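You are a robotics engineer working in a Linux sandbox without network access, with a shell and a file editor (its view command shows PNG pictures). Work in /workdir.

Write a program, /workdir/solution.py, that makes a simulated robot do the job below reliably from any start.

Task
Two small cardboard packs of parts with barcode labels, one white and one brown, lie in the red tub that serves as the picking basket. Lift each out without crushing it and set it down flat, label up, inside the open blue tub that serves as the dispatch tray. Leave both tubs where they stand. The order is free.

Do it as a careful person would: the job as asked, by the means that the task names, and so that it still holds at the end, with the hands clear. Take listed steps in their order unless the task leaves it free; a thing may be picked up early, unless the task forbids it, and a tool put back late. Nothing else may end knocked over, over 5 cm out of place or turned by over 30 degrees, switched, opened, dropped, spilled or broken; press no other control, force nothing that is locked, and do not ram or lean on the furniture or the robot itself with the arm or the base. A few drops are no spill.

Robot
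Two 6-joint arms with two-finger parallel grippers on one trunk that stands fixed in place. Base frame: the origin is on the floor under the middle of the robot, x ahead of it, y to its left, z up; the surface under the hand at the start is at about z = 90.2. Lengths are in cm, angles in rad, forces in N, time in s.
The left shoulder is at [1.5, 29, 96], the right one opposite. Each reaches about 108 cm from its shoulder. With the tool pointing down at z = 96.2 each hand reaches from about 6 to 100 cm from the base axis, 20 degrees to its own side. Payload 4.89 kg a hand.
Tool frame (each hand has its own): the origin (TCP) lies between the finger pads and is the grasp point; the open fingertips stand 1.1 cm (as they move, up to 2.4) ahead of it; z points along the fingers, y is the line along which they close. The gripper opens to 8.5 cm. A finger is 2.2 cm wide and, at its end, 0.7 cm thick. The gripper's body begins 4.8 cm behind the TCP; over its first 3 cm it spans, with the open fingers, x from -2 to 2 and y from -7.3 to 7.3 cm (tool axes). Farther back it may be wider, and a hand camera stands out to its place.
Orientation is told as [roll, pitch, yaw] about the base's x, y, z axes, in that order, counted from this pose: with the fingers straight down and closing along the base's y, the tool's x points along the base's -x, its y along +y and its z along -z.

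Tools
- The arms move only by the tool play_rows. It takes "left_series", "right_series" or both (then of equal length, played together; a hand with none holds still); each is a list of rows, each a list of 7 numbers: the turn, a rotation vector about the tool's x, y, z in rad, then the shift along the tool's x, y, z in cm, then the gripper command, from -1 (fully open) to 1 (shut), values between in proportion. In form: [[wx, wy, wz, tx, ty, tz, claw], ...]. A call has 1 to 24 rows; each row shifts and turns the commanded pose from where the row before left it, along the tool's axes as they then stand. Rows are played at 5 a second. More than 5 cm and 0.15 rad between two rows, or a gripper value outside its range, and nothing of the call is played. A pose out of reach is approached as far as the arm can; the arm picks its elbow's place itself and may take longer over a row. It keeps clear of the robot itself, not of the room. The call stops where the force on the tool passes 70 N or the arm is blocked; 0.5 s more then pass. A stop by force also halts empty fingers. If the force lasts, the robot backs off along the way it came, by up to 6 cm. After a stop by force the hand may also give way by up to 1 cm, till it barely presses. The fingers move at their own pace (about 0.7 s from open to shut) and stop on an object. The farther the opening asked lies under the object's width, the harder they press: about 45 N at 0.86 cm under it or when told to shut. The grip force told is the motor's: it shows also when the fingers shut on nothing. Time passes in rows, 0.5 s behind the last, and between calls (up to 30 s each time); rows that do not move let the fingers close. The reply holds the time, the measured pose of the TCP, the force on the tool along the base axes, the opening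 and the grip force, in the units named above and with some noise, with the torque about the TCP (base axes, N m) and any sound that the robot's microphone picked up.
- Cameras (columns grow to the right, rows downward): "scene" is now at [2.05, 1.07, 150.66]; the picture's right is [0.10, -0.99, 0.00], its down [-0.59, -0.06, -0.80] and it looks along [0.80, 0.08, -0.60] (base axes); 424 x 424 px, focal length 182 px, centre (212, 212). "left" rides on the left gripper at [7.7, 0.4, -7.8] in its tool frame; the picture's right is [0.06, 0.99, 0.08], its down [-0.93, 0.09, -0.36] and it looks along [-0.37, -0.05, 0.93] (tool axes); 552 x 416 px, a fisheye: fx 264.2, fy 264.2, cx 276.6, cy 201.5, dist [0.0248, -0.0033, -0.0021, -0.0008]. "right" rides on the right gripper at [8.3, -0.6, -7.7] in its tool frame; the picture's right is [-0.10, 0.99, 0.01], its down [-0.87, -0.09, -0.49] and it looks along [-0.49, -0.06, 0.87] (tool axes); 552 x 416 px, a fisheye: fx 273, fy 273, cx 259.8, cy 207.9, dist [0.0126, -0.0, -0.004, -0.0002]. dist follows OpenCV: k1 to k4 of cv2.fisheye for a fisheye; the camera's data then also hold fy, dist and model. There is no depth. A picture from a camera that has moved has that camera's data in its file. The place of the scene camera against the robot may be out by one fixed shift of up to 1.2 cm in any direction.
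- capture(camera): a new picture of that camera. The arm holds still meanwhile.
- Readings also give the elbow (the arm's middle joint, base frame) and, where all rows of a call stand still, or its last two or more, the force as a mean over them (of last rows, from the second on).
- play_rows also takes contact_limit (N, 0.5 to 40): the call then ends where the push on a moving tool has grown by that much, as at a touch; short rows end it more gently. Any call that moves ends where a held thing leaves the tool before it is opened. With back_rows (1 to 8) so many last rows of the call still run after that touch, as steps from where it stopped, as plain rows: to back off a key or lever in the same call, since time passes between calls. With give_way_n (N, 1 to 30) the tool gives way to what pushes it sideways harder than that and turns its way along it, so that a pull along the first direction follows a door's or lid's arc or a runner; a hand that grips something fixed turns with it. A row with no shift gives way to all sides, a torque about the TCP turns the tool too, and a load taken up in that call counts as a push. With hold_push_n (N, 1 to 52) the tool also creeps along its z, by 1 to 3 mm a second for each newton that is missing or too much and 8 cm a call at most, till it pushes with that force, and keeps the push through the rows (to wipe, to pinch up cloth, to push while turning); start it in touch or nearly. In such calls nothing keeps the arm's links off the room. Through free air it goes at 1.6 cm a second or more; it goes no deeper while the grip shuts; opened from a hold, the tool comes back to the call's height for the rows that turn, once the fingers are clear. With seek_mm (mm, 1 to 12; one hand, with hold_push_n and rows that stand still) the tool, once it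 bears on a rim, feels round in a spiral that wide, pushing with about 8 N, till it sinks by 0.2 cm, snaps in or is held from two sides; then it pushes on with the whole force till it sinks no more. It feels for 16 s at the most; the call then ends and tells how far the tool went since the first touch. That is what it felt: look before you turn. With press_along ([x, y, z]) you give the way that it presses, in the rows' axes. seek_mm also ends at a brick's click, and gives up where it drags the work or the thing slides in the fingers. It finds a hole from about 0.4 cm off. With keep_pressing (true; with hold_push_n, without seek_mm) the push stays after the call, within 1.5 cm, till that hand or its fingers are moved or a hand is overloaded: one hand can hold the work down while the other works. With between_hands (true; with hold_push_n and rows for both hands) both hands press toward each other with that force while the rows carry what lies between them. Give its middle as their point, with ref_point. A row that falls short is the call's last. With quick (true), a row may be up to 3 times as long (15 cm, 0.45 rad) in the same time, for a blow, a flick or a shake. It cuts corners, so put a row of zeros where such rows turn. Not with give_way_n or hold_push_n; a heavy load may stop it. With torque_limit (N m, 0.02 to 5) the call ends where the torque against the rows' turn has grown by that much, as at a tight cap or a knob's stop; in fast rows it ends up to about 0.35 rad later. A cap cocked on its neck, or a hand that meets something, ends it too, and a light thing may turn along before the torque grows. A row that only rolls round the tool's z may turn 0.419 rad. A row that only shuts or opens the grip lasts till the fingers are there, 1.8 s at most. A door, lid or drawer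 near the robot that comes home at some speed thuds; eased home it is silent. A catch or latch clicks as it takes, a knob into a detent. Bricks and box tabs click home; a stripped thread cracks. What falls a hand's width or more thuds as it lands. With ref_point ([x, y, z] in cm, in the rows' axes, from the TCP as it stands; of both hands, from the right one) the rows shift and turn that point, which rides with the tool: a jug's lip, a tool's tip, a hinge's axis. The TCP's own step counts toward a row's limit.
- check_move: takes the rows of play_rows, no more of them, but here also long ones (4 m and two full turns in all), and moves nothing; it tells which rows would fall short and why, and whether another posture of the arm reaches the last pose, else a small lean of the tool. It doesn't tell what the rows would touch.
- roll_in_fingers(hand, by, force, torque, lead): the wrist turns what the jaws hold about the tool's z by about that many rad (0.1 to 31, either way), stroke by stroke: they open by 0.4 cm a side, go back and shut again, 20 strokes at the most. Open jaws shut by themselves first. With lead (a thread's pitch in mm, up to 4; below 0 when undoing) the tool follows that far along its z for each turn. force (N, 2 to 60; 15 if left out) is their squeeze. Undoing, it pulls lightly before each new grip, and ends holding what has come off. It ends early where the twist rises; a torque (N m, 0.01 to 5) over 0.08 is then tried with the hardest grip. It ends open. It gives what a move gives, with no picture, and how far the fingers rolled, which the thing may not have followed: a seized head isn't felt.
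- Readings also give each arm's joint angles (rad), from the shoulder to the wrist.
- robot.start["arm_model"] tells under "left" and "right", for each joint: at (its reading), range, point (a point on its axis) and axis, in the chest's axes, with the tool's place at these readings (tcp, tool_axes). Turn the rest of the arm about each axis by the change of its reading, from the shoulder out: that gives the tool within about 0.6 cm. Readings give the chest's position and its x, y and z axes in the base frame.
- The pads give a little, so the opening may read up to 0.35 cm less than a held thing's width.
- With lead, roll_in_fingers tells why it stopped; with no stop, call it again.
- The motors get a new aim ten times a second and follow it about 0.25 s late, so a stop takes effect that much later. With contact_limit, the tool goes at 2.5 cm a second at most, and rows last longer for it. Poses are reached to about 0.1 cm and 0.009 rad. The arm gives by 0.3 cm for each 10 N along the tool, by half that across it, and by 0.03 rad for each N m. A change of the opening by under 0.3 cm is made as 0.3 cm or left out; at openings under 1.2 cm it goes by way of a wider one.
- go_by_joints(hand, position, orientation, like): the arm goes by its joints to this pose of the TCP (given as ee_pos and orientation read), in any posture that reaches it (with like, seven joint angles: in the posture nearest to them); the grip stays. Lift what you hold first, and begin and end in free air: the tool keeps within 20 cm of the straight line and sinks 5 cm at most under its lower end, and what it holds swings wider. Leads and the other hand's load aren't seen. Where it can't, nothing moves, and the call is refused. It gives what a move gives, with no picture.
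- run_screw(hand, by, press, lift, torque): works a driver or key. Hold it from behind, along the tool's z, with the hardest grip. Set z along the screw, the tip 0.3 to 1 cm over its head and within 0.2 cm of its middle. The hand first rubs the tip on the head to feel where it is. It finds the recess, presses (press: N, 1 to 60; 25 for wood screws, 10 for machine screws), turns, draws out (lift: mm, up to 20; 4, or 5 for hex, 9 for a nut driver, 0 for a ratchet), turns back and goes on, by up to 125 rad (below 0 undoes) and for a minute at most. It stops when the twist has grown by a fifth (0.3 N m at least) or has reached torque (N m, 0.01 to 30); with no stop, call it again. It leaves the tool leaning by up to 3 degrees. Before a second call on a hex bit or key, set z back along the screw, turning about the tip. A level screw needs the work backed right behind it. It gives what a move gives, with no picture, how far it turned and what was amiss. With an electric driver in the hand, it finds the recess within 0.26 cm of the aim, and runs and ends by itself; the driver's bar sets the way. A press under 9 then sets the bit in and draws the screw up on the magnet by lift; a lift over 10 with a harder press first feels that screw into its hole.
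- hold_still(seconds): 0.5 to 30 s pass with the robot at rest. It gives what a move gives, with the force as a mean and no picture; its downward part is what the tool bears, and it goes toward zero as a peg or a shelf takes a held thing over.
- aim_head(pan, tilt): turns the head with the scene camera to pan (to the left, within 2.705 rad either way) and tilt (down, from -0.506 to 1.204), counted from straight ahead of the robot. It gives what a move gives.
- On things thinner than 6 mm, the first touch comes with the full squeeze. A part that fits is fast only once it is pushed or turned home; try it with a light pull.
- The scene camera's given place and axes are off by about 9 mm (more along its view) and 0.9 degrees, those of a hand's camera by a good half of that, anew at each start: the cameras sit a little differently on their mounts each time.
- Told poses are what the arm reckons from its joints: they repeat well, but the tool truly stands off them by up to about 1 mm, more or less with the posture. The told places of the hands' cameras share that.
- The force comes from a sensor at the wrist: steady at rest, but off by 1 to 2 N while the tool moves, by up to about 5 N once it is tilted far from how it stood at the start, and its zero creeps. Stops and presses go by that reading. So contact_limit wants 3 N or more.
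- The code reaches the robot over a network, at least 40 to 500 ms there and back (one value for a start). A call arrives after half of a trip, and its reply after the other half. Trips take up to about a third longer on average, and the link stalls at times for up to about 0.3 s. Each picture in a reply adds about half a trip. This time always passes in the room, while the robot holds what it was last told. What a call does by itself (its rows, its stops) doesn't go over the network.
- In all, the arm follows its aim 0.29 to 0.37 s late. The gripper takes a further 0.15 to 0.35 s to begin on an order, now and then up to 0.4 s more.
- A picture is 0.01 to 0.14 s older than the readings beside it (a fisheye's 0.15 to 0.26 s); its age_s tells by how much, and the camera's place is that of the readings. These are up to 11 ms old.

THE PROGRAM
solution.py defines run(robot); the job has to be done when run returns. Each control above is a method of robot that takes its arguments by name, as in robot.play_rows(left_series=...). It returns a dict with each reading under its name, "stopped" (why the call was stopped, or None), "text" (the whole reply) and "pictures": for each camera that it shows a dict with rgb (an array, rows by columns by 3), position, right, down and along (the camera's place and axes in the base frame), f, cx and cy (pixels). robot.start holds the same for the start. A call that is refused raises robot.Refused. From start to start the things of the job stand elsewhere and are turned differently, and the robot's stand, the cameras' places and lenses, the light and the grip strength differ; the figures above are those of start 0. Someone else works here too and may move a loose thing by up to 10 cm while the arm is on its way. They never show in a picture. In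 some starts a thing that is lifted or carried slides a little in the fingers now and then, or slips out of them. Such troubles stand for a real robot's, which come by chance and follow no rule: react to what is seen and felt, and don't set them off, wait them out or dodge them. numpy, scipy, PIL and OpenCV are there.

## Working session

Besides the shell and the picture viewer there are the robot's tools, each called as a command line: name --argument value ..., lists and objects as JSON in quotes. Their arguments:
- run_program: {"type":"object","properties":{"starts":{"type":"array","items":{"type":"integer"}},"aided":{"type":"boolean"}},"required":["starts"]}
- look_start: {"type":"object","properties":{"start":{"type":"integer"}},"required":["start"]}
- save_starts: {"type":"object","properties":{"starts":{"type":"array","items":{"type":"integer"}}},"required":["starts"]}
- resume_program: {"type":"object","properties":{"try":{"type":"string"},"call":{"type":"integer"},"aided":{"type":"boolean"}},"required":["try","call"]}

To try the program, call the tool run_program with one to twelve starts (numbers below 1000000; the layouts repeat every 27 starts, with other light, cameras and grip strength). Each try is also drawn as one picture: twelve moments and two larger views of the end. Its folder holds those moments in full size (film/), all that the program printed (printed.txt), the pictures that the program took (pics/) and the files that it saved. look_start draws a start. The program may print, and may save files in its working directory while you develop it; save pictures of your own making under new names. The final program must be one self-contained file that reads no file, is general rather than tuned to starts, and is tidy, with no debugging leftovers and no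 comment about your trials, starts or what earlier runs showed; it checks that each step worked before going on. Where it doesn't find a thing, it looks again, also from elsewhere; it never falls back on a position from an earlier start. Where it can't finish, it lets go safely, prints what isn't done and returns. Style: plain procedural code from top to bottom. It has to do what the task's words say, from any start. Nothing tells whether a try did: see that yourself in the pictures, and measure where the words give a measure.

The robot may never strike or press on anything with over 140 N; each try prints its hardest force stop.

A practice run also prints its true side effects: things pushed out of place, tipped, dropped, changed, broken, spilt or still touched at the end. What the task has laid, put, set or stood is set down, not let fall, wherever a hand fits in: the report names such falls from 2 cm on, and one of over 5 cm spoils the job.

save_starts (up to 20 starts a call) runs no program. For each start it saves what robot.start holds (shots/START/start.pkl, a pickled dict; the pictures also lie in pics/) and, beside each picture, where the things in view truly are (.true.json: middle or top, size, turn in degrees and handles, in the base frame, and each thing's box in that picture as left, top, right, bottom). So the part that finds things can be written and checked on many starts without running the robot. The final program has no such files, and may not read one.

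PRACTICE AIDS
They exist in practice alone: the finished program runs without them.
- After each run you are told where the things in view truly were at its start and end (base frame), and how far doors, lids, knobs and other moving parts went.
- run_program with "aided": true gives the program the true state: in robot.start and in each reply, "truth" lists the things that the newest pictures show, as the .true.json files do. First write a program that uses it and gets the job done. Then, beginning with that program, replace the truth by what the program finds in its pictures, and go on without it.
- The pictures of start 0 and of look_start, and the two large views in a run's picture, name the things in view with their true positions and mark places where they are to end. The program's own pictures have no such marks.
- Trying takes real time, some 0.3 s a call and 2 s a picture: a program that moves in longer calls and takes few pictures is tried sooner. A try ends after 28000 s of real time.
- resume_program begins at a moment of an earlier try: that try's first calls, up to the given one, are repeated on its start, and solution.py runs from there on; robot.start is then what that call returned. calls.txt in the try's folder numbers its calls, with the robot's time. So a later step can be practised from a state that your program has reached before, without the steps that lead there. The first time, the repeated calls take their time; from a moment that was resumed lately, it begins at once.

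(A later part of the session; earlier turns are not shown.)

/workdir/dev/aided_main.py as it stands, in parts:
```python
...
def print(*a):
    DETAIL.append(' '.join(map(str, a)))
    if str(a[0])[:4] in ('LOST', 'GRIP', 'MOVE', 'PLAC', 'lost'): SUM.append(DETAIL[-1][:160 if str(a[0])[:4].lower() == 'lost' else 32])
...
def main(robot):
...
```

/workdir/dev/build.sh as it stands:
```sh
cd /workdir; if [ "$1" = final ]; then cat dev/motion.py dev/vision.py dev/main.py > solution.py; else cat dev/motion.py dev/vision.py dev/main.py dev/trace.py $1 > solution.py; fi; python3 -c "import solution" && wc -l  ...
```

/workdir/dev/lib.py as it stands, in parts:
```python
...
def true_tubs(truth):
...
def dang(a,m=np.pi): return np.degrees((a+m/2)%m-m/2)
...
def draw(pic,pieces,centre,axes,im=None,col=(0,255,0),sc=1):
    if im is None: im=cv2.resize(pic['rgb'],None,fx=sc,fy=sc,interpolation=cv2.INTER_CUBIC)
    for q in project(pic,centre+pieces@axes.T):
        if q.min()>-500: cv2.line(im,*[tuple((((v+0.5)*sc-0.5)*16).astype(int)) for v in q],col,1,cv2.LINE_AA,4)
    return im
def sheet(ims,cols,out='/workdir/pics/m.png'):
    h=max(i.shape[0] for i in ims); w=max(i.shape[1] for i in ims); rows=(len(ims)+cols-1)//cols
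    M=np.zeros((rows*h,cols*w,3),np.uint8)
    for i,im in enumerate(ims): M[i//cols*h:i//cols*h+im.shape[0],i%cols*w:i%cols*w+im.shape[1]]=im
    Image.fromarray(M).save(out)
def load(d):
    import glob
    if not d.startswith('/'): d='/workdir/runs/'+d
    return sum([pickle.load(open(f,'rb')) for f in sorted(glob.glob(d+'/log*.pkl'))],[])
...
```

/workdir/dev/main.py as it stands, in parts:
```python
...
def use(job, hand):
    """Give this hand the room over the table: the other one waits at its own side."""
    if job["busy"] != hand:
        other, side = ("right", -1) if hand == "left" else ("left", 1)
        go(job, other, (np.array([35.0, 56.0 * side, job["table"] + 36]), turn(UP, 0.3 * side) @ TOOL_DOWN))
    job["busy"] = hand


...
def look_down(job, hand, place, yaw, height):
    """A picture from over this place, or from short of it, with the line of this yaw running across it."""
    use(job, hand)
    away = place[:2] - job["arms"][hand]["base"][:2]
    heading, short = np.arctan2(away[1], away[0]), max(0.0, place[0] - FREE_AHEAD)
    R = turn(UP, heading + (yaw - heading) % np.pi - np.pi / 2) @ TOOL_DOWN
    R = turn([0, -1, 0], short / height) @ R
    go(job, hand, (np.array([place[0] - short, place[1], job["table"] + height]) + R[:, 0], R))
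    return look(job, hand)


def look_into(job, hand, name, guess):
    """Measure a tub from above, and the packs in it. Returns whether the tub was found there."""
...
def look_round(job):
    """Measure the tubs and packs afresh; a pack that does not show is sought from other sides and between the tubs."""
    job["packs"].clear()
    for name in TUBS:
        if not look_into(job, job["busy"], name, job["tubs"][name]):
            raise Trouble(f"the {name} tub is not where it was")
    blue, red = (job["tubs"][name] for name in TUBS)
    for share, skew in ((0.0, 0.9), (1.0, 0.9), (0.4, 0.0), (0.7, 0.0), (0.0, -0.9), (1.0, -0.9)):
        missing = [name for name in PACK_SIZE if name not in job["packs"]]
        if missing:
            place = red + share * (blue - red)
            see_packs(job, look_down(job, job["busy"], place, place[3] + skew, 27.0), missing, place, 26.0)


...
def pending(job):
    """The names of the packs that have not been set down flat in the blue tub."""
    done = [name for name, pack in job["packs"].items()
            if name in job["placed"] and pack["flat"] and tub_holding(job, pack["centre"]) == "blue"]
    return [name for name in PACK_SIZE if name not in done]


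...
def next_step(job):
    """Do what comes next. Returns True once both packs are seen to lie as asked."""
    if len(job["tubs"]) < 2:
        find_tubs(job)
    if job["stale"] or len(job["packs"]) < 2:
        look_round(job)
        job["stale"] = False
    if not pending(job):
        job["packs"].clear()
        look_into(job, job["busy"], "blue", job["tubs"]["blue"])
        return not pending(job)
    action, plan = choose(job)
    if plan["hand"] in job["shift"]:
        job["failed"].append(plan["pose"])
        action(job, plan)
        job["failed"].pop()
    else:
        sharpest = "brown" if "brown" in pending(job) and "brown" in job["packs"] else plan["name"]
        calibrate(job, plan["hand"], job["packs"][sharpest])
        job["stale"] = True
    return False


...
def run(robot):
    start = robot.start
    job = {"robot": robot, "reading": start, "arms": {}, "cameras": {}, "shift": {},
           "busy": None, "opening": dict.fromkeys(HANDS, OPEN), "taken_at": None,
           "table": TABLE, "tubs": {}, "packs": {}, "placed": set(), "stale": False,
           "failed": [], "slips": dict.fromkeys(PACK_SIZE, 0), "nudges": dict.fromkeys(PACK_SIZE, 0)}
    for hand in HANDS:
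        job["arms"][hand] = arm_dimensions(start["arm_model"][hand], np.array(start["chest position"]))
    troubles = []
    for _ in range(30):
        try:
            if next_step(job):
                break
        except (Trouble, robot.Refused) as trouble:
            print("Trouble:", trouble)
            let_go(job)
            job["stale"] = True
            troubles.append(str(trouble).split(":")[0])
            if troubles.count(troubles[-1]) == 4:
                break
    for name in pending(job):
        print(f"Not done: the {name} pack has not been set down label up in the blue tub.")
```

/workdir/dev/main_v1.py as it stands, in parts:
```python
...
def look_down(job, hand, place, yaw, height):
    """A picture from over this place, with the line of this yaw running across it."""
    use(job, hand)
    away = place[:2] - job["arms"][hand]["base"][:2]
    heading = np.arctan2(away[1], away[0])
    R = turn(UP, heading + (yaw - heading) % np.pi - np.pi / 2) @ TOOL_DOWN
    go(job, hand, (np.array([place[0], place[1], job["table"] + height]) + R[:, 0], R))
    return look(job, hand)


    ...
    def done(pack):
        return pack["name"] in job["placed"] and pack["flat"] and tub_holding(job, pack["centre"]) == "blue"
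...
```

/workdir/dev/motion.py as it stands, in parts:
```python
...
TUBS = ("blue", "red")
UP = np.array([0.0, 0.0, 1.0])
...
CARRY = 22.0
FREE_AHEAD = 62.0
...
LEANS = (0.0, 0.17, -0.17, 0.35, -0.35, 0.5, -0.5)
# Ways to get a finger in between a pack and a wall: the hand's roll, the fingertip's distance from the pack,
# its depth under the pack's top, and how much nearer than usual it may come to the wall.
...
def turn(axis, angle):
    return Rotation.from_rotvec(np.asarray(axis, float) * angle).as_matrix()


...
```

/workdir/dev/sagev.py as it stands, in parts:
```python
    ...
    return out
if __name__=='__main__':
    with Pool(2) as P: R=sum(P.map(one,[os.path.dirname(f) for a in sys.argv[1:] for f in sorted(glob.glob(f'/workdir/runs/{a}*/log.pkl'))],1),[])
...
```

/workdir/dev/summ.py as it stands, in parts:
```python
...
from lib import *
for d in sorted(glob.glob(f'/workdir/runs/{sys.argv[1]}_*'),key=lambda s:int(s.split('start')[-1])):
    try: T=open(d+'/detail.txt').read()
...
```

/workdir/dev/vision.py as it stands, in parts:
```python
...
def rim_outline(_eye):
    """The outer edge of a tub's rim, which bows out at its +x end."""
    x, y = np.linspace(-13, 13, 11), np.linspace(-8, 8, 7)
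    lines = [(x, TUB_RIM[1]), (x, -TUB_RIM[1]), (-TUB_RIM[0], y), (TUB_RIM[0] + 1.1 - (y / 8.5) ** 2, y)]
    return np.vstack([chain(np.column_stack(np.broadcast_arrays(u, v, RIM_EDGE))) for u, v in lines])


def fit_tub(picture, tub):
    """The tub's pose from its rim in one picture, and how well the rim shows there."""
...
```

View /workdir/runs/028_start25/film.png

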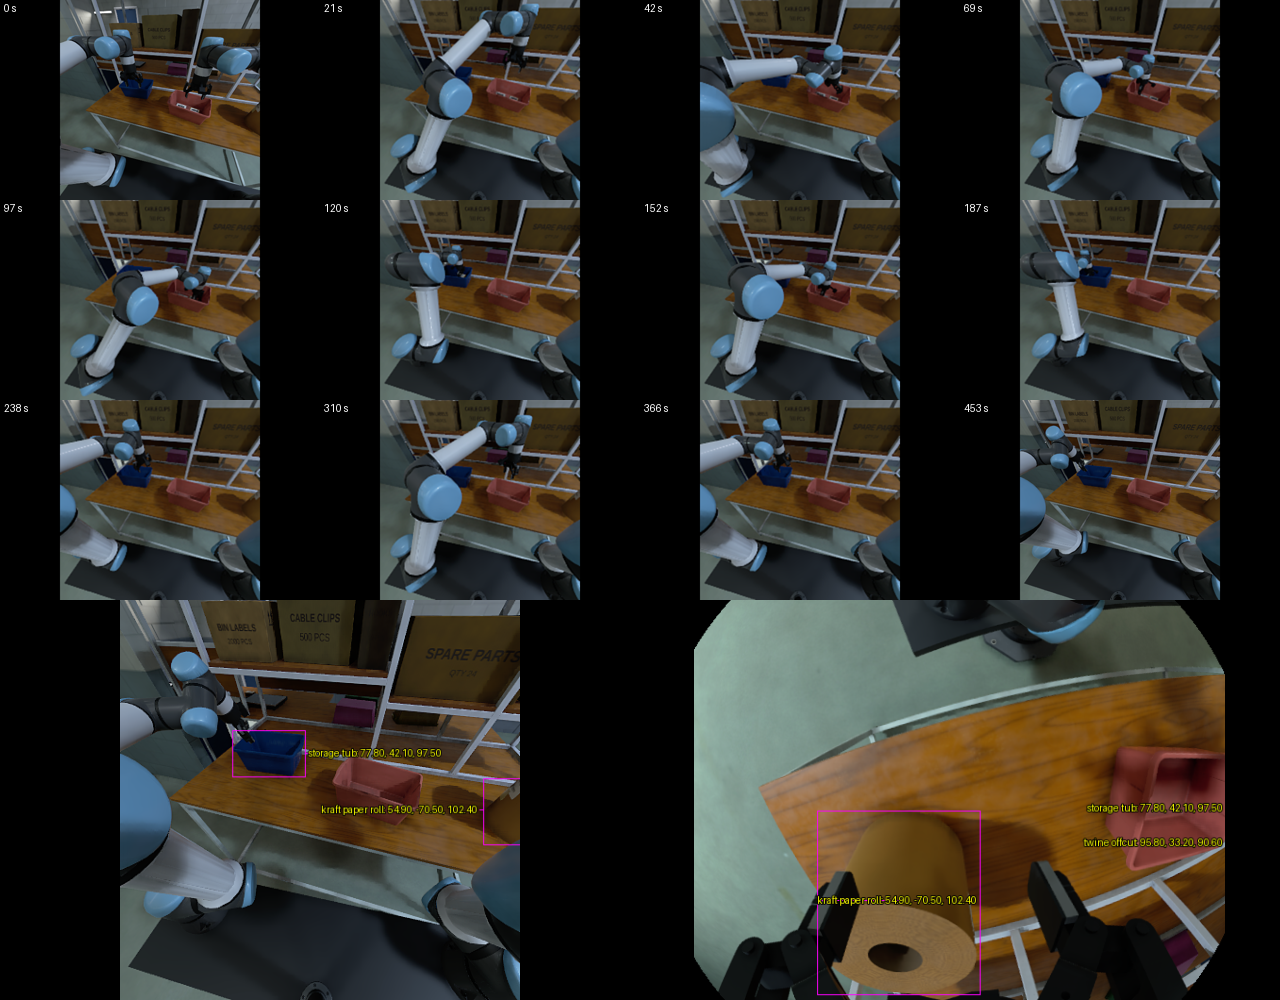

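```bash
cd /workdir/runs/028_start25 && ls . pics | head -150 | tr '\n' ' '; cat pics/$(ls pics | grep json | tail -1)
```

```text
.: calls.txt film film.png pics printed.txt solution.py  pics: 000_left.json 000_left.png 000_right.json 000_right.png 000_scene.json 000_scene.png 006_scene.json 006_scene.png 008_left.json 008_left.png 010_right.json 010_right.png 015_left.json 015_left.png 019_left.json 019_left.png 023_left.json 023_left.png 028_left.json 028_left.png 032_left.json 032_left.png 037_left.json 037_left.png 041_left.json 041_left.png 045_left.json 045_left.png 049_left.json 049_left.png 051_left.json 051_left.png 056_left.json 056_left.png 060_left.json 060_left.png 065_left.json 065_left.png 076_left.json 076_left.png 083_left.json 083_left.png 087_left.json 087_left.png 093_left.json 093_left.png 098_left.json 098_left.png 101_left.json 101_left.png 106_left.json 106_left.png 116_left.json 116_left.png 122_left.json 122_left.png 126_left.json 126_left.png 131_left.json 131_left.png 135_left.json 135_left.png 138_left.json 138_left.png 142_left.json 142_left.png 145_left.json 145_left.png 149_left.json 149_left.png 153_left.json 153_left.png 157_left.json 157_left.png 161_left.json 161_left.png 165_left.json 165_left.png 172_left.json 172_left.png 176_left.json 176_left.png 179_left.json 179_left.png 182_left.json 182_left.png 187_left.json 187_left.png 190_left.json 190_left.png 195_left.json 195_left.png 198_left.json 198_left.png 206_left.json 206_left.png 209_left.json 209_left.png 212_left.json 212_left.png 216_left.json 216_left.png 220_left.json 220_left.png 224_left.json 224_left.png 228_left.json 228_left.png 231_left.json 231_left.png 239_left.json 239_left.png 242_left.json 242_left.png 245_left.json 245_left.png 249_left.json 249_left.png 253_left.json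 253_left.png 256_left.json 256_left.png 261_left.json 261_left.png 264_left.json 264_left.png {"position": [53.15, 49.13, 120.65], "right": [0.63, 0.6292, 0.455], "down": [0.1857, -0.6911, 0.6985], "along": [0.754, -0.3556, -0.5523], "f": 270.1, "cx": 265.1, "cy": 203.0, "fy": 270.1, "dist": [0.0269, -0.0007, -0.002, -0.0005], "model": "fisheye", "age_s": 0.193}
```

```bash
cd /workdir/dev && cat > rp.py <<'E'
from lib import *
import glob
def rp(run,n):
    f=glob.glob(f'/workdir/runs/{run}/pics/{int(n):03d}_*.png')[0]
    p={k:(np.array(v) if isinstance(v,list) else v) for k,v in json.load(open(f[:-4]+'.json')).items()}
    p['rgb']=np.array(Image.open(f).convert('RGB')); return p
if __name__=='__main__':
    ims=[]
    for n in sys.argv[2:]:
        im=rp(sys.argv[1],n)['rgb'].copy(); cv2.putText(im,n,(5,20),0,0.7,(255,255,0),2); ims.append(im)
    sheet(ims,3)
E
python3 rp.py 028_start25 93 131 135 138 149 157 165 264 15
```

```text
(no output)
```

View /workdir/pics/m.png

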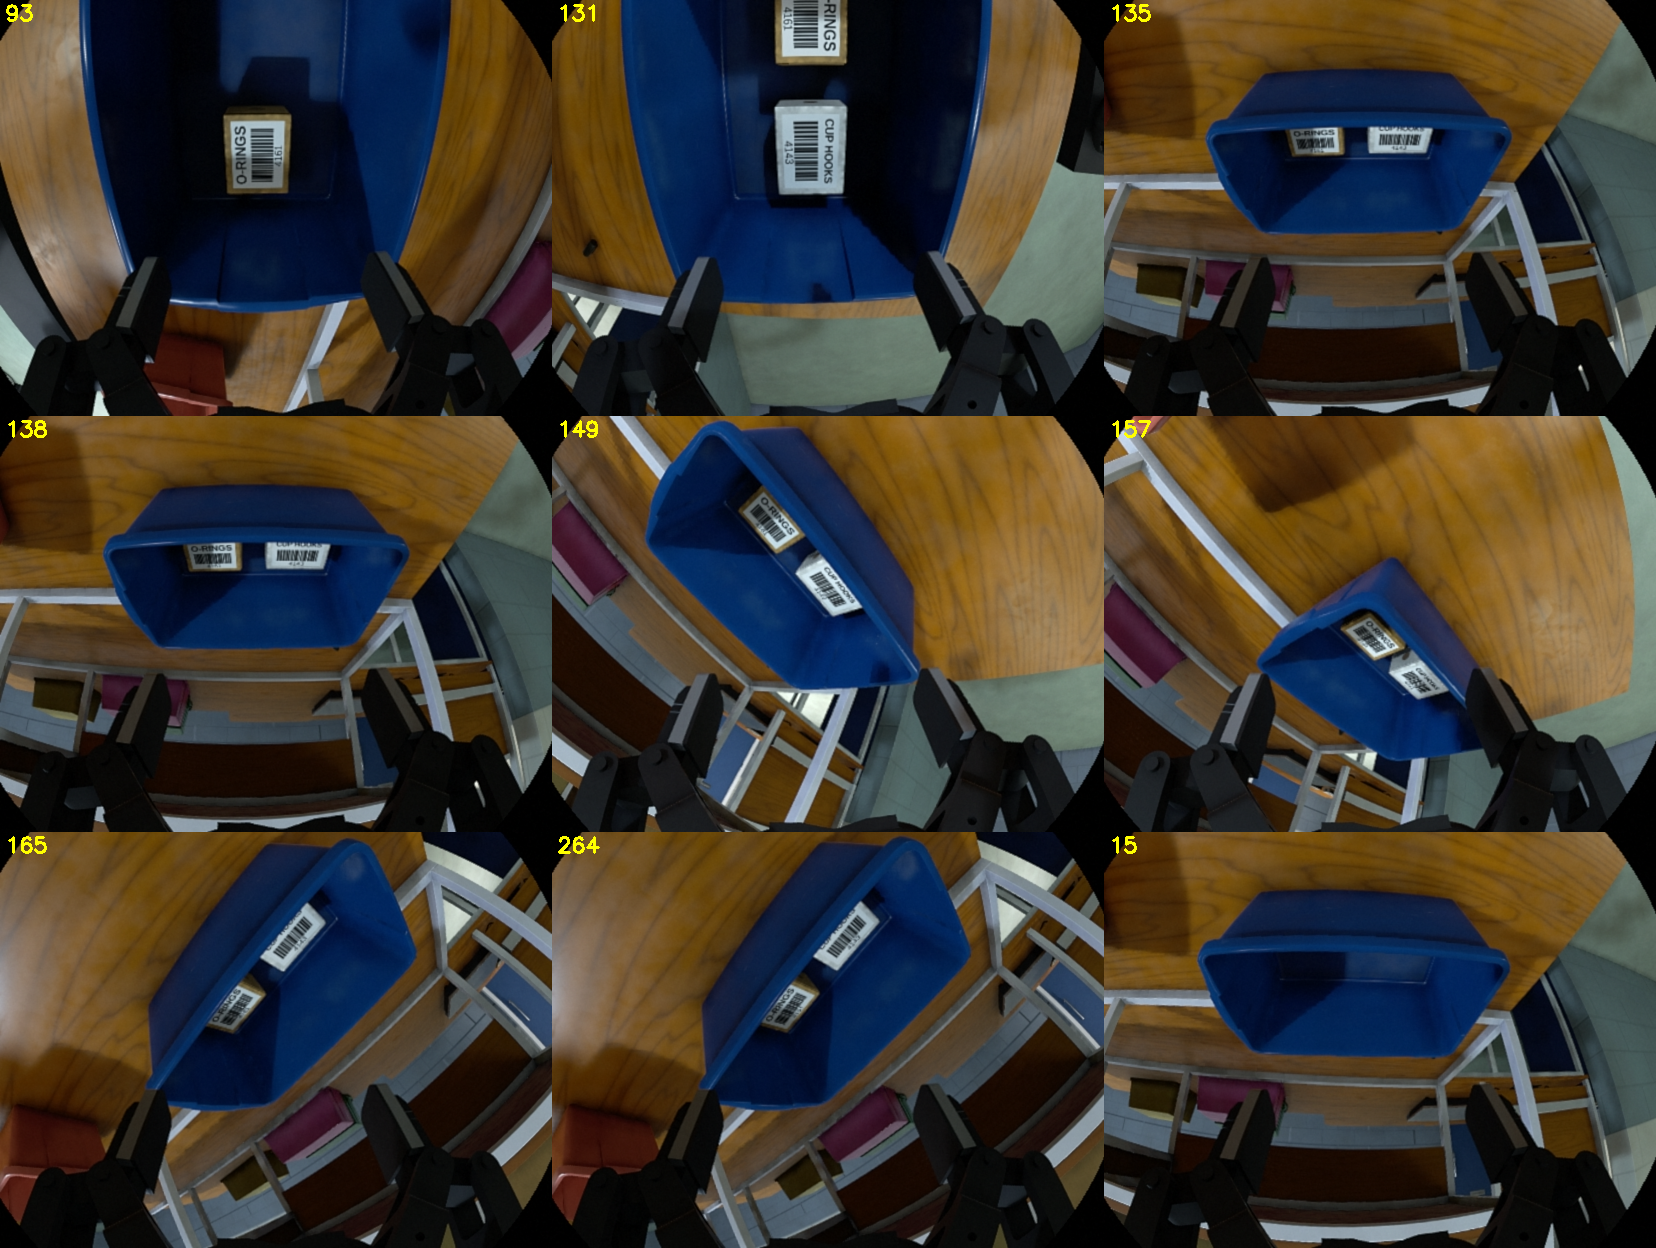

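```bash
cd /workdir && cp dev/main.py dev/main_v4.py && python3 - <<'E'
m=open('dev/main.py').read()
old='''    """A picture from over this place, or from short of it, with the line of this yaw running across it."""
    use(job, hand)
    away = place[:2] - job["arms"][hand]["base"][:2]
    heading, short = np.arctan2(away[1], away[0]), max(0.0, place[0] - FREE_AHEAD)
'''
new='''    """A picture from over this place, with the line of this yaw running across it.

    Above the carrying height the hand stays short of the shelves and looks ahead instead."""
    use(job, hand)
    away = place[:2] - job["arms"][hand]["base"][:2]
    heading = np.arctan2(away[1], away[0])
    short = max(0.0, place[0] - FREE_AHEAD) if height > CARRY else 0.0
'''
assert old in m; m=m.replace(old,new)
old='''    for share, skew in ((0.0, 0.9), (1.0, 0.9), (0.4, 0.0), (0.7, 0.0), (0.0, -0.9), (1.0, -0.9)):
'''
new='''    for share, skew, height in SEARCH_VIEWS:
'''
assert old in m; m=m.replace(old,new)
m=m.replace("place[3] + skew, 27.0), missing","place[3] + skew, height), missing")
old='''    if job["stale"] or len(job["packs"]) < 2:
        look_round(job)
        job["stale"] = False
    if not pending(job):
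        job["packs"].clear()
        look_into(job, job["busy"], "blue", job["tubs"]["blue"])
        return not pending(job)
'''
new='''    if job["stale"] or len(job["packs"]) < 2 or not pending(job):
        look_round(job)
        job["stale"] = False
    if not pending(job):
        return True
'''
assert old in m; m=m.replace(old,new)
m=m.replace('''print(f"Not done: the {name} pack has not been set down label up in the blue tub.")''','''print(f"Not done: the {name} pack is not seen to be set down label up in the blue tub.")''')
open('dev/main.py','w').write(m)
s=open('dev/motion.py').read()
old='''# Ways to get a finger'''
new='''# Where to look for a missing pack: the share of the way from the red tub to the blue, the hand's turn and its height.
SEARCH_VIEWS = ((0.0, 1.57, CARRY), (1.0, 1.57, CARRY), (0.0, 0.0, CARRY), (1.0, 0.0, CARRY),
                (0.7, 0.0, 27.0), (0.4, 0.0, 27.0), (0.0, 0.9, 27.0), (1.0, -0.9, 27.0))
# Ways to get a finger'''
s=s.replace(old,new)
open('dev/motion.py','w').write(s)
E
sh dev/build.sh final; awk 'length>120' solution.py; md5sum solution.py
```

```text
1062 solution.py
eb272f0a24a5fc8e6896ff167f54be3a  solution.py
```

run_program --starts '[26,52,79,48,51,47,50,75,78,53,44,45]'

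```text
start 26: the program ran to its end; ended at 202 s after 104 calls; force stops 0; side effects: none; picture: runs/029_start26/film.png
truly, at the start (base frame, cm): o-rings box middle [50.9, -25.5, 92.5], turned 104.0 degrees; tub blue top [52.7, 26.4, 90.0], turned 169.0 degrees; cup hooks box middle [47.9, -13.8, 92.2], turned 104.0 degrees; storage tub middle [49.3, -19.2, 96.7], turned 104.0 degrees; storage tub middle [52.2, 26.4, 96.7], turned 169.0 degrees; twine offcut middle [86.7, 44.0, 89.9]
truly, at the end (base frame, cm): o-rings box middle [58.6, 25.1, 92.5], turned 169.0 degrees; storage tub middle [49.3, -19.2, 96.7], turned 104.0 degrees; kraft paper roll middle [61.2, -71.8, 101.7], turned 117.0 degrees

start 52: the program ran to its end; ended at 217 s after 120 calls; force stops 0; side effects: none; picture: runs/029_start52/film.png
truly, at the start (base frame, cm): o-rings box middle [56.6, -18.0, 93.2], turned 74.0 degrees; cup hooks box middle [59.8, -6.5, 93.0], turned 74.0 degrees; storage tub middle [58.3, -11.7, 97.5], turned 74.0 degrees; storage tub middle [77.8, 42.1, 97.5], turned -90.0 degrees
truly, at the end (base frame, cm): o-rings box middle [80.5, 48.9, 93.2], turned -91.0 degrees; tub blue top [78.2, 42.6, 90.7], turned -90.0 degrees; cup hooks box middle [80.6, 37.1, 93.0], turned -91.0 degrees; storage tub middle [78.2, 42.1, 97.5], turned -90.0 degrees; twine offcut middle [95.8, 33.2, 90.6]; twine length middle [96.7, 58.5, 90.6]; kraft paper roll middle [54.9, -70.5, 102.4], turned 119.0 degrees

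start 79: the program ran to its end; ended at 212 s after 112 calls; force stops 0; side effects: none; picture: runs/029_start79/film.png
truly, at the start (base frame, cm): o-rings box middle [56.6, -18.0, 93.2], turned 74.0 degrees; cup hooks box middle [59.8, -6.5, 93.0], turned 74.0 degrees; storage tub middle [58.3, -11.7, 97.5], turned 74.0 degrees; storage tub middle [77.8, 42.1, 97.5], turned -90.0 degrees
truly, at the end (base frame, cm): o-rings box middle [77.7, 48.5, 93.2], turned -91.0 degrees; tub blue top [77.8, 42.6, 90.7], turned -90.0 degrees; cup hooks box middle [77.2, 36.6, 93.0], turned -91.0 degrees; storage tub middle [77.8, 42.1, 97.5], turned -90.0 degrees; twine offcut middle [95.8, 33.2, 90.6]; kraft paper roll middle [54.9, -70.5, 102.4], turned 119.0 degrees

start 48: the program ran to its end; ended at 220 s after 114 calls; force stops 0; side effects: none; picture: runs/029_start48/film.png
truly, at the start (base frame, cm): o-rings box middle [76.1, 23.7, 92.8], turned 137.0 degrees; tub blue top [54.6, -27.2, 90.3], turned -88.0 degrees; cup hooks box middle [67.3, 31.9, 92.6], turned 137.0 degrees; storage tub middle [71.3, 28.1, 97.1], turned 137.0 degrees; storage tub middle [54.6, -27.7, 97.1], turned -88.0 degrees
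truly, at the end (base frame, cm): o-rings box middle [54.4, -21.0, 92.8], turned -87.0 degrees; tub blue top [54.6, -27.2, 90.3], turned -88.0 degrees; cup hooks box middle [55.0, -33.4, 92.6], turned -87.0 degrees; storage tub middle [71.3, 28.1, 97.1], turned 137.0 degrees; kraft paper roll middle [48.4, -82.1, 102.0], turned 102.0 degrees

start 51: the program ran to its end; ended at 251 s after 129 calls; force stops 0; side effects: none; picture: runs/029_start51/film.png
truly, at the start (base frame, cm): o-rings box middle [72.8, 21.2, 92.4], turned -166.0 degrees; tub blue top [49.6, -33.3, 89.9], turned 90.0 degrees; cup hooks box middle [61.2, 18.2, 92.1], turned -166.0 degrees; storage tub middle [49.6, -32.8, 96.6], turned 90.0 degrees; storage tub middle [66.5, 19.6, 96.6], turned -166.0 degrees
truly, at the end (base frame, cm): o-rings box middle [49.9, -39.8, 92.4], turned 90.0 degrees; cup hooks box middle [49.8, -27.5, 92.1], turned 90.0 degrees; storage tub middle [66.5, 19.6, 96.6], turned -166.0 degrees

start 47: the program ran to its end; ended at 217 s after 113 calls; force stops 0; side effects: none; picture: runs/029_start47/film.png
truly, at the start (base frame, cm): o-rings box middle [56.5, 46.6, 92.8], turned -28.0 degrees; cup hooks box middle [67.1, 40.9, 92.6], turned -28.0 degrees; storage tub middle [62.2, 43.5, 97.1], turned -28.0 degrees; twine offcut middle [90.3, 55.6, 90.2]; storage tub middle [69.3, -6.8, 97.1], turned -69.0 degrees
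truly, at the end (base frame, cm): o-rings box middle [71.3, -12.1, 92.8], turned 112.0 degrees; cup hooks box middle [66.9, -0.8, 92.6], turned 111.0 degrees; storage tub middle [62.2, 43.5, 97.1], turned -28.0 degrees; twine offcut middle [90.3, 55.6, 90.2]

start 50: the program ran to its end; ended at 225 s after 117 calls; force stops 0; side effects: none; picture: runs/029_start50/film.png
truly, at the start (base frame, cm): o-rings box middle [70.2, 10.4, 92.4], turned 139.0 degrees; tub blue top [61.8, -23.9, 89.9], turned 83.0 degrees; cup hooks box middle [61.0, 18.2, 92.2], turned 139.0 degrees; storage tub middle [65.2, 14.7, 96.7], turned 139.0 degrees; storage tub middle [61.9, -23.4, 96.7], turned 83.0 degrees
truly, at the end (base frame, cm): o-rings box middle [61.4, -29.8, 92.4], turned -97.0 degrees; tub blue top [61.8, -23.9, 89.9], turned 83.0 degrees; cup hooks box middle [62.8, -18.3, 92.2], turned 83.0 degrees; storage tub middle [65.2, 14.7, 96.7], turned 139.0 degrees; storage tub middle [61.9, -23.4, 96.7], turned 83.0 degrees

start 75: the program ran to its end; ended at 195 s after 106 calls; force stops 0; side effects: none; picture: runs/029_start75/film.png
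truly, at the start (base frame, cm): o-rings box middle [76.1, 23.7, 92.8], turned 137.0 degrees; tub blue top [54.6, -27.2, 90.3], turned -88.0 degrees; cup hooks box middle [67.3, 31.9, 92.6], turned 137.0 degrees; storage tub middle [54.6, -27.7, 97.1], turned -88.0 degrees; storage tub middle [71.3, 28.1, 97.1], turned 137.0 degrees
truly, at the end (base frame, cm): o-rings box middle [54.7, -21.3, 92.8], turned -88.0 degrees; tub blue top [54.6, -27.2, 90.3], turned -88.0 degrees; cup hooks box middle [55.1, -33.0, 92.6], turned -87.0 degrees; storage tub middle [71.3, 28.1, 97.1], turned 137.0 degrees; kraft paper roll middle [48.4, -82.1, 102.0], turned 102.0 degrees

start 78: the program ran to its end; ended at 258 s after 124 calls; force stops 0; side effects: none; picture: runs/029_start78/film.png
truly, at the start (base frame, cm): o-rings box middle [72.8, 21.2, 92.4], turned -166.0 degrees; tub blue top [49.6, -33.3, 89.9], turned 90.0 degrees; cup hooks box middle [61.2, 18.2, 92.1], turned -166.0 degrees; storage tub middle [66.5, 19.6, 96.6], turned -166.0 degrees; storage tub middle [49.6, -32.8, 96.6], turned 90.0 degrees
truly, at the end (base frame, cm): o-rings box middle [49.5, -27.1, 92.4], turned -90.0 degrees; tub blue top [49.6, -33.3, 89.9], turned 90.0 degrees; storage tub middle [66.5, 19.6, 96.6], turned -166.0 degrees

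start 53: the program ran to its end; ended at 222 s after 121 calls; force stops 0; side effects: none; picture: runs/029_start53/film.png
truly, at the start (base frame, cm): o-rings box middle [50.9, -25.5, 92.5], turned 104.0 degrees; tub blue top [52.7, 26.4, 90.0], turned 169.0 degrees; cup hooks box middle [47.9, -13.8, 92.2], turned 104.0 degrees; storage tub middle [52.2, 26.4, 96.7], turned 169.0 degrees; storage tub middle [49.3, -19.2, 96.7], turned 104.0 degrees
truly, at the end (base frame, cm): tub blue top [52.7, 26.4, 90.0], turned 169.0 degrees; cup hooks box middle [58.4, 25.2, 92.2], turned -11.0 degrees; storage tub middle [49.3, -19.2, 96.7], turned 104.0 degrees; kraft paper roll middle [61.2, -71.8, 101.7], turned 117.0 degrees

start 44: the program ran to its end; ended at 200 s after 108 calls; force stops 0; side effects: none; picture: runs/029_start44/film.png
truly, at the start (base frame, cm): o-rings box middle [57.4, -8.0, 93.6], turned 81.0 degrees; cup hooks box middle [59.2, 3.9, 93.4], turned 81.0 degrees; storage tub middle [58.4, -1.5, 97.9], turned 81.0 degrees; storage tub middle [51.0, 63.8, 97.9], turned 132.0 degrees
truly, at the end (base frame, cm): storage tub middle [58.4, -1.5, 97.9], turned 81.0 degrees; kraft paper roll middle [68.3, -60.3, 102.8], turned 77.0 degrees

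start 45: the program ran to its end; ended at 219 s after 119 calls; force stops 0; side effects: none; picture: runs/029_start45/film.png
truly, at the start (base frame, cm): o-rings box middle [45.8, -7.1, 92.3], turned 73.0 degrees; tub blue top [41.8, 52.7, 89.8], turned -122.0 degrees; cup hooks box middle [49.4, 4.4, 92.1], turned 73.0 degrees; storage tub middle [47.8, -0.9, 96.6], turned 73.0 degrees; storage tub middle [41.5, 52.3, 96.6], turned -122.0 degrees
truly, at the end (base frame, cm): o-rings box middle [45.3, 57.8, 92.3], turned -122.0 degrees; cup hooks box middle [38.9, 47.8, 92.1], turned -123.0 degrees; storage tub middle [47.8, -0.9, 96.6], turned 73.0 degrees; kraft paper roll middle [50.2, -49.0, 101.5], turned 92.0 degrees
```

```bash
cd /workdir/dev && cat > ends.py <<'E'
from rp import *
import os
ims=[]
for d in sorted(glob.glob(f'/workdir/runs/{sys.argv[1]}_*'),key=lambda s:int(s.split('start')[-1])):
    fs=sorted(glob.glob(d+'/pics/*.png'))[-5:][::-1]
    for f in fs:
        im=np.array(Image.open(f).convert('RGB')); c=im[60:260,170:380].astype(int)
        if ((c[...,2]>1.5*c[...,0]+5).mean())>0.3: break
    im=cv2.resize(im,None,fx=0.75,fy=0.75,interpolation=cv2.INTER_AREA)
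    cv2.putText(im,d.split('_')[-1]+' '+os.path.basename(f)[:3]+'/'+os.path.basename(fs[0])[:3],(5,20),0,0.6,(255,255,0),2); ims.append(im)
sheet(ims,4)
E
python3 ends.py 029
```

```text
(no output)
```

View /workdir/pics/m.png

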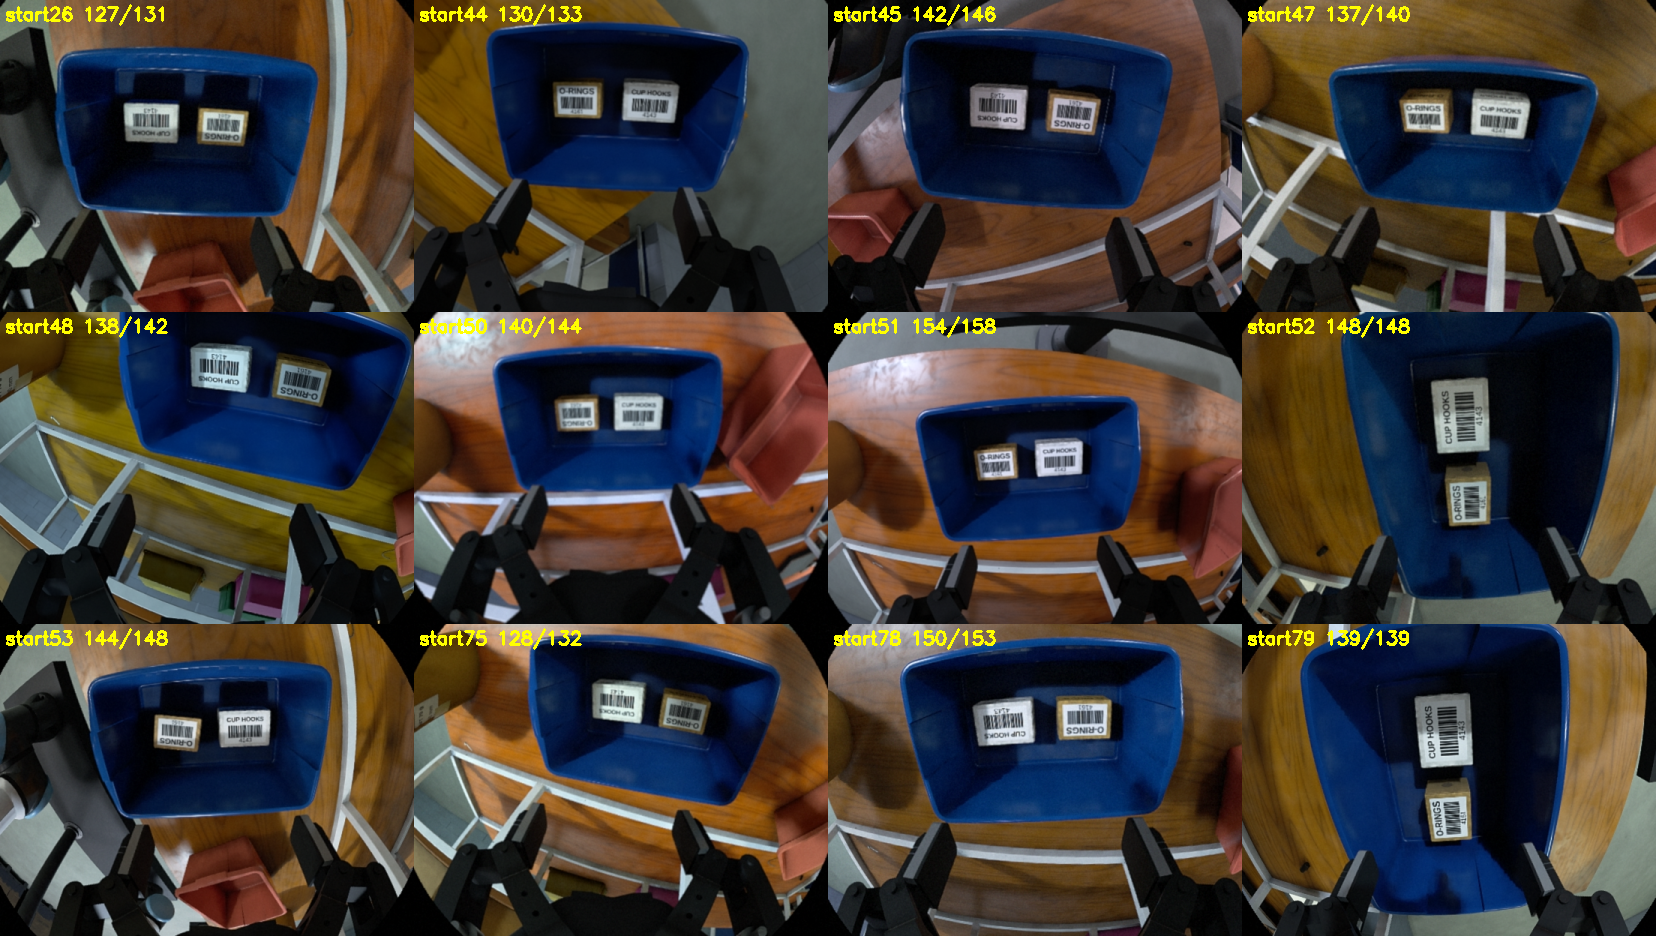

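```bash
cd /workdir/dev && ls ../runs/029_start52/pics | grep png | tr '\n' ' '; python3 - <<'E'
from rp import *
import os
ims=[]
for run in ('029_start52','029_start79','028_start25'):
    ns=[int(os.path.basename(f)[:3]) for f in sorted(glob.glob(f'/workdir/runs/{run}/pics/*left.png'))]
    c=0
    for n in ns[2:]:
        p=rp(run,n)
        if abs(p['position'][1]-42)<4 and p['position'][0]<56 and c<3:
            c+=1
            tub,s=fit_tub(p,np.array([77.8,42.6,90.45,-np.pi/2]))
            print(run,n,p['position'],tub,round(s,2))
            im=draw(p,rim_outline(0),tub[:3],turn(UP,tub[3]))
            draw(p,rim_outline(0),np.array([77.8,42.6,90.45]),turn(UP,-np.pi/2),im,(255,0,0))
            cv2.putText(im,f'{run} {n}',(5,20),0,0.6,(255,255,0),2); ims.append(im)
sheet(ims,3)
E
```

```text
000_left.png 000_right.png 000_scene.png 006_scene.png 008_left.png 010_right.png 015_left.png 019_left.png 023_left.png 028_left.png 032_left.png 037_left.png 041_left.png 045_left.png 049_left.png 054_left.png 070_left.png 078_left.png 082_left.png 088_left.png 092_left.png 095_left.png 100_left.png 116_left.png 123_left.png 126_left.png 132_left.png 136_left.png 139_left.png 143_left.png 148_left.png 029_start52 15 [ 49.76  41.85 122.9 ] [78.34 42.5  90.45 -1.58] 0.89
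029_start52 37 [ 49.64  42.2  122.62] [80.33 42.22 90.45  1.56] 0.86
029_start52 136 [ 49.6   43.03 122.55] [78.55 42.48 90.45 -1.59] 0.88
029_start79 15 [ 50.22  42.8  123.5 ] [77.73 41.5  90.45 -1.59] 0.91
029_start79 37 [ 50.07  41.81 123.74] [77.76 41.52 90.45 -1.59] 0.9
029_start79 127 [ 50.18  43.08 123.64] [77.72 41.51 90.45 -1.59] 0.91
028_start25 15 [ 50.49  42.35 123.22] [77.35 42.63 90.45 -1.57] 0.82
028_start25 37 [ 50.5   41.95 124.1 ] [77.39 42.66 90.45 -1.57] 0.8
028_start25 135 [ 50.64  41.93 124.09] [77.37 42.63 90.45 -1.57] 0.8
```

View /workdir/pics/m.png

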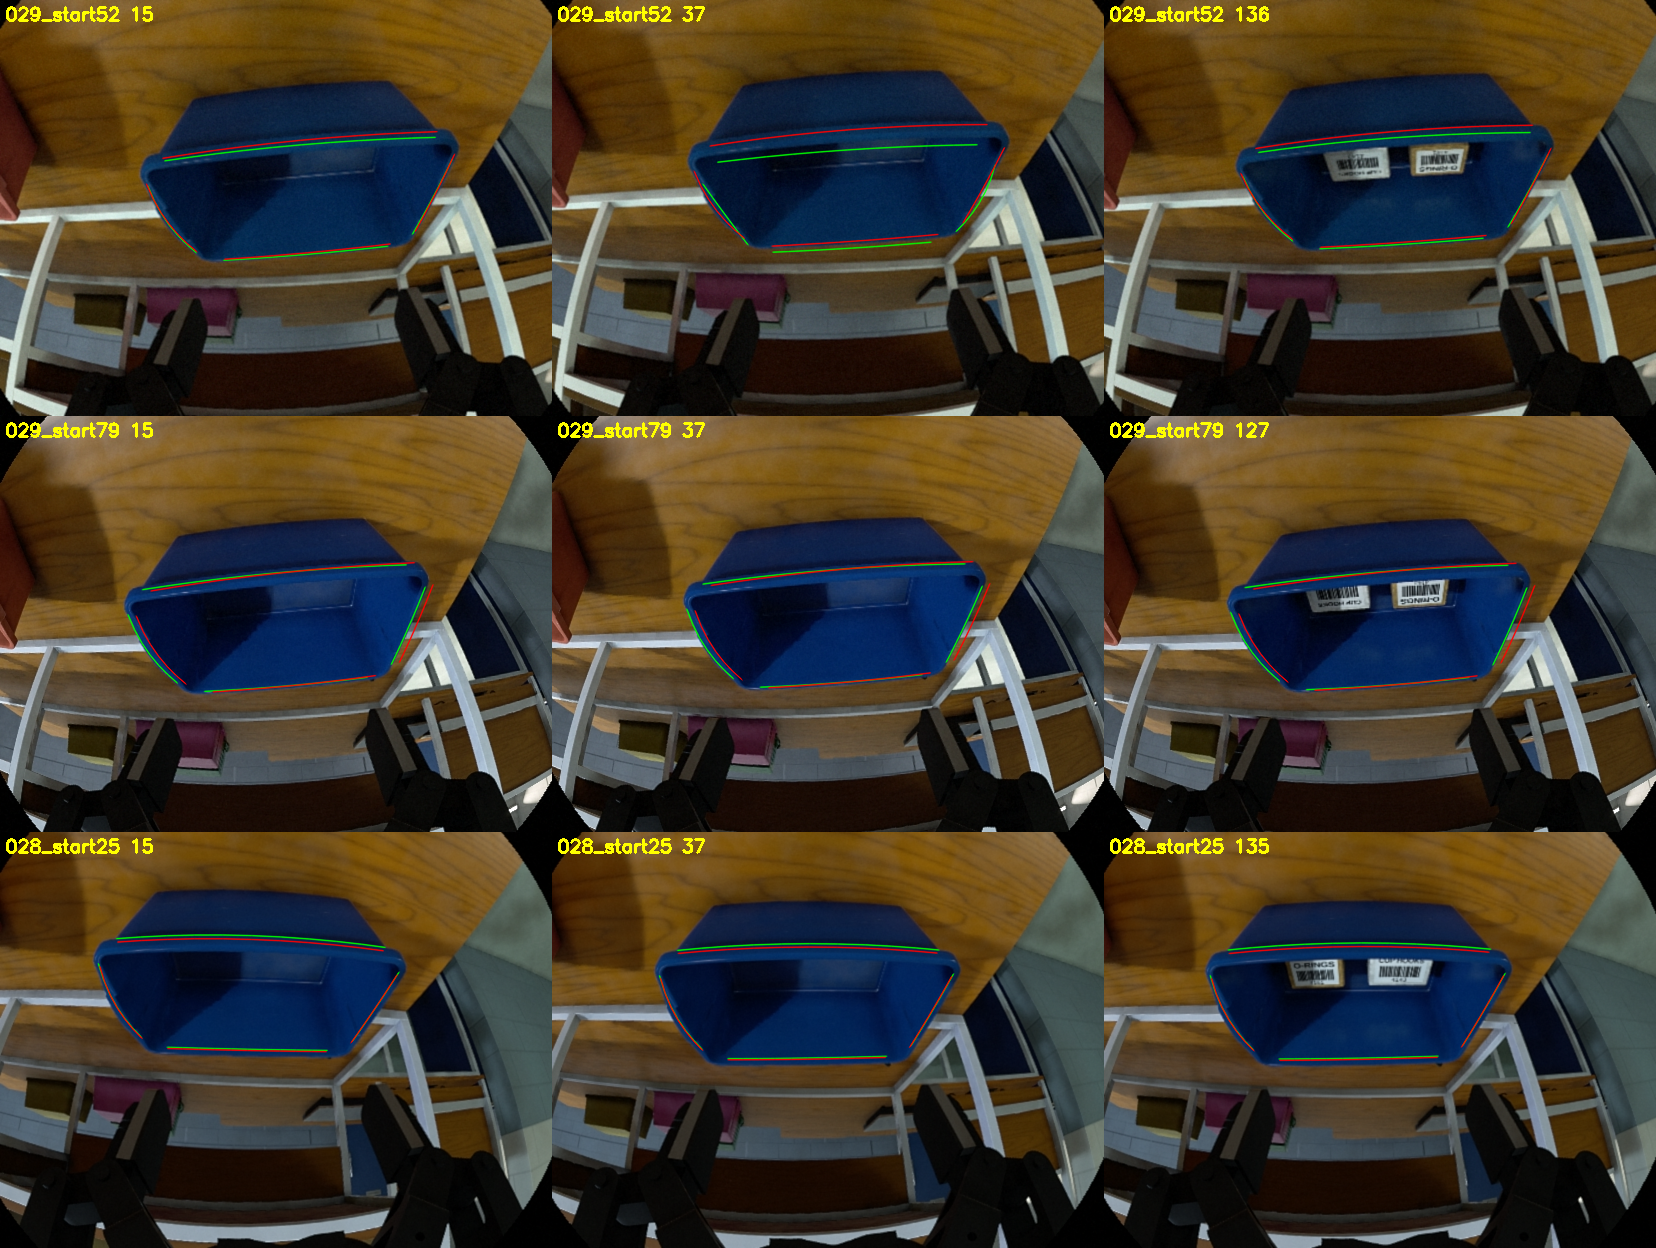

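```bash
cd /workdir/dev && cat > tubev.py <<'E'
from lib import *
import glob,os
from multiprocessing import Pool
def one(f):
    L=load(f); k=f.split('/')[-1]; out=[]; rng=np.random.default_rng(0); done=set()
    T={}
    for e in L[:9]:
        if e['truth']: T.update(true_tubs(e['truth']))
    for i,e in enumerate(L):
        if i<8 or e['cam']=='scene' or not e['truth']: continue
        p=np.array(e['reading'][e['cam']+'_ee_pos']); h=p[2]-e['table']
        n,t=min(T.items(),key=lambda x:np.linalg.norm(x[1][:2]-p[:2]))
        kind='carry' if abs(h-22)<1 and e['tag']!='sag' else 'high' if abs(h-31)<1.5 else None
        if not kind or (kind,n) in done: continue
        done.add((kind,n))
        g=t+[*rng.uniform(-2,2,2),0,rng.uniform(-.03,.03)]; g[2]=e['table']
        tub,s=fit_tub(e['pic'],g)
        d=(tub[:3]-t[:3])@turn(UP,t[3])
        out.append((k,i,n,kind,d[0],d[1],dang(tub[3]-t[3]),s,t[0]))
    return out
if __name__=='__main__':
    with Pool(2) as P: R=sum(P.map(one,[os.path.dirname(f) for a in sys.argv[1:] for f in sorted(glob.glob(f'/workdir/runs/{a}*/log.pkl'))],1),[])
    for kind in ('high','carry'):
        for n in TUBS:
            A=np.array([r[4:] for r in R if r[2]==n and r[3]==kind])
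            print(kind,n,len(A),'along',np.percentile(abs(A[:,0]),[50,90,100]),'aside',np.percentile(abs(A[:,1]),[50,90,100]),'yaw',np.percentile(abs(A[:,2]),[50,90,100]),'sup',np.percentile(A[:,3],[0,10,50]))
    for r in R:
        if max(abs(r[4]),abs(r[5]))>0.9: print(r[:4],np.array(r[4:]))
E
python3 tubev.py 023 024 025 027; python3 - <<'E'
from rp import *
for run,n in (('029_start52',148),('029_start79',139),('028_start25',131),('028_start25',93)):
    for dx in (0,2.5):
        print(run,n,fit_tub(rp(run,n),np.array([77.8+dx,42.6,90.45,-np.pi/2])))
E
```

```text
high blue 45 along [0.08 0.18 0.24] aside [0.12 0.19 0.25] yaw [0.23 0.67 1.13] sup [0.88 0.92 0.95]
high red 45 along [0.05 0.18 0.34] aside [0.04 0.14 0.34] yaw [0.24 0.84 1.2 ] sup [0.86 0.93 0.96]
carry blue 45 along [0.09 0.3  0.51] aside [0.07 0.14 0.16] yaw [0.23 0.84 1.26] sup [0.83 0.95 0.98]
carry red 45 along [0.06 0.25 0.5 ] aside [0.05 0.15 0.26] yaw [0.32 0.75 1.09] sup [0.93 0.96 0.99]
029_start52 148 (array([78.29, 42.62, 90.45, -1.58]), np.float64(0.9615830445163254))
029_start52 148 (array([78.29, 42.62, 90.45, -1.58]), np.float64(0.9617803392837908))
029_start79 139 (array([78.75, 42.92, 90.45, -1.59]), np.float64(0.928121481551841))
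029_start79 139 (array([78.75, 42.92, 90.45, -1.59]), np.float64(0.9284434610383827))
028_start25 131 (array([77.81, 42.9 , 90.45, -1.57]), np.float64(0.9968946560402199))
028_start25 131 (array([77.81, 42.9 , 90.45, -1.57]), np.float64(0.9968604243400019))
028_start25 93 (array([77.7 , 42.36, 90.45, -1.57]), np.float64(0.9902388668950464))
028_start25 93 (array([77.7 , 42.36, 90.45, -1.57]), np.float64(0.9901437582503841))
```

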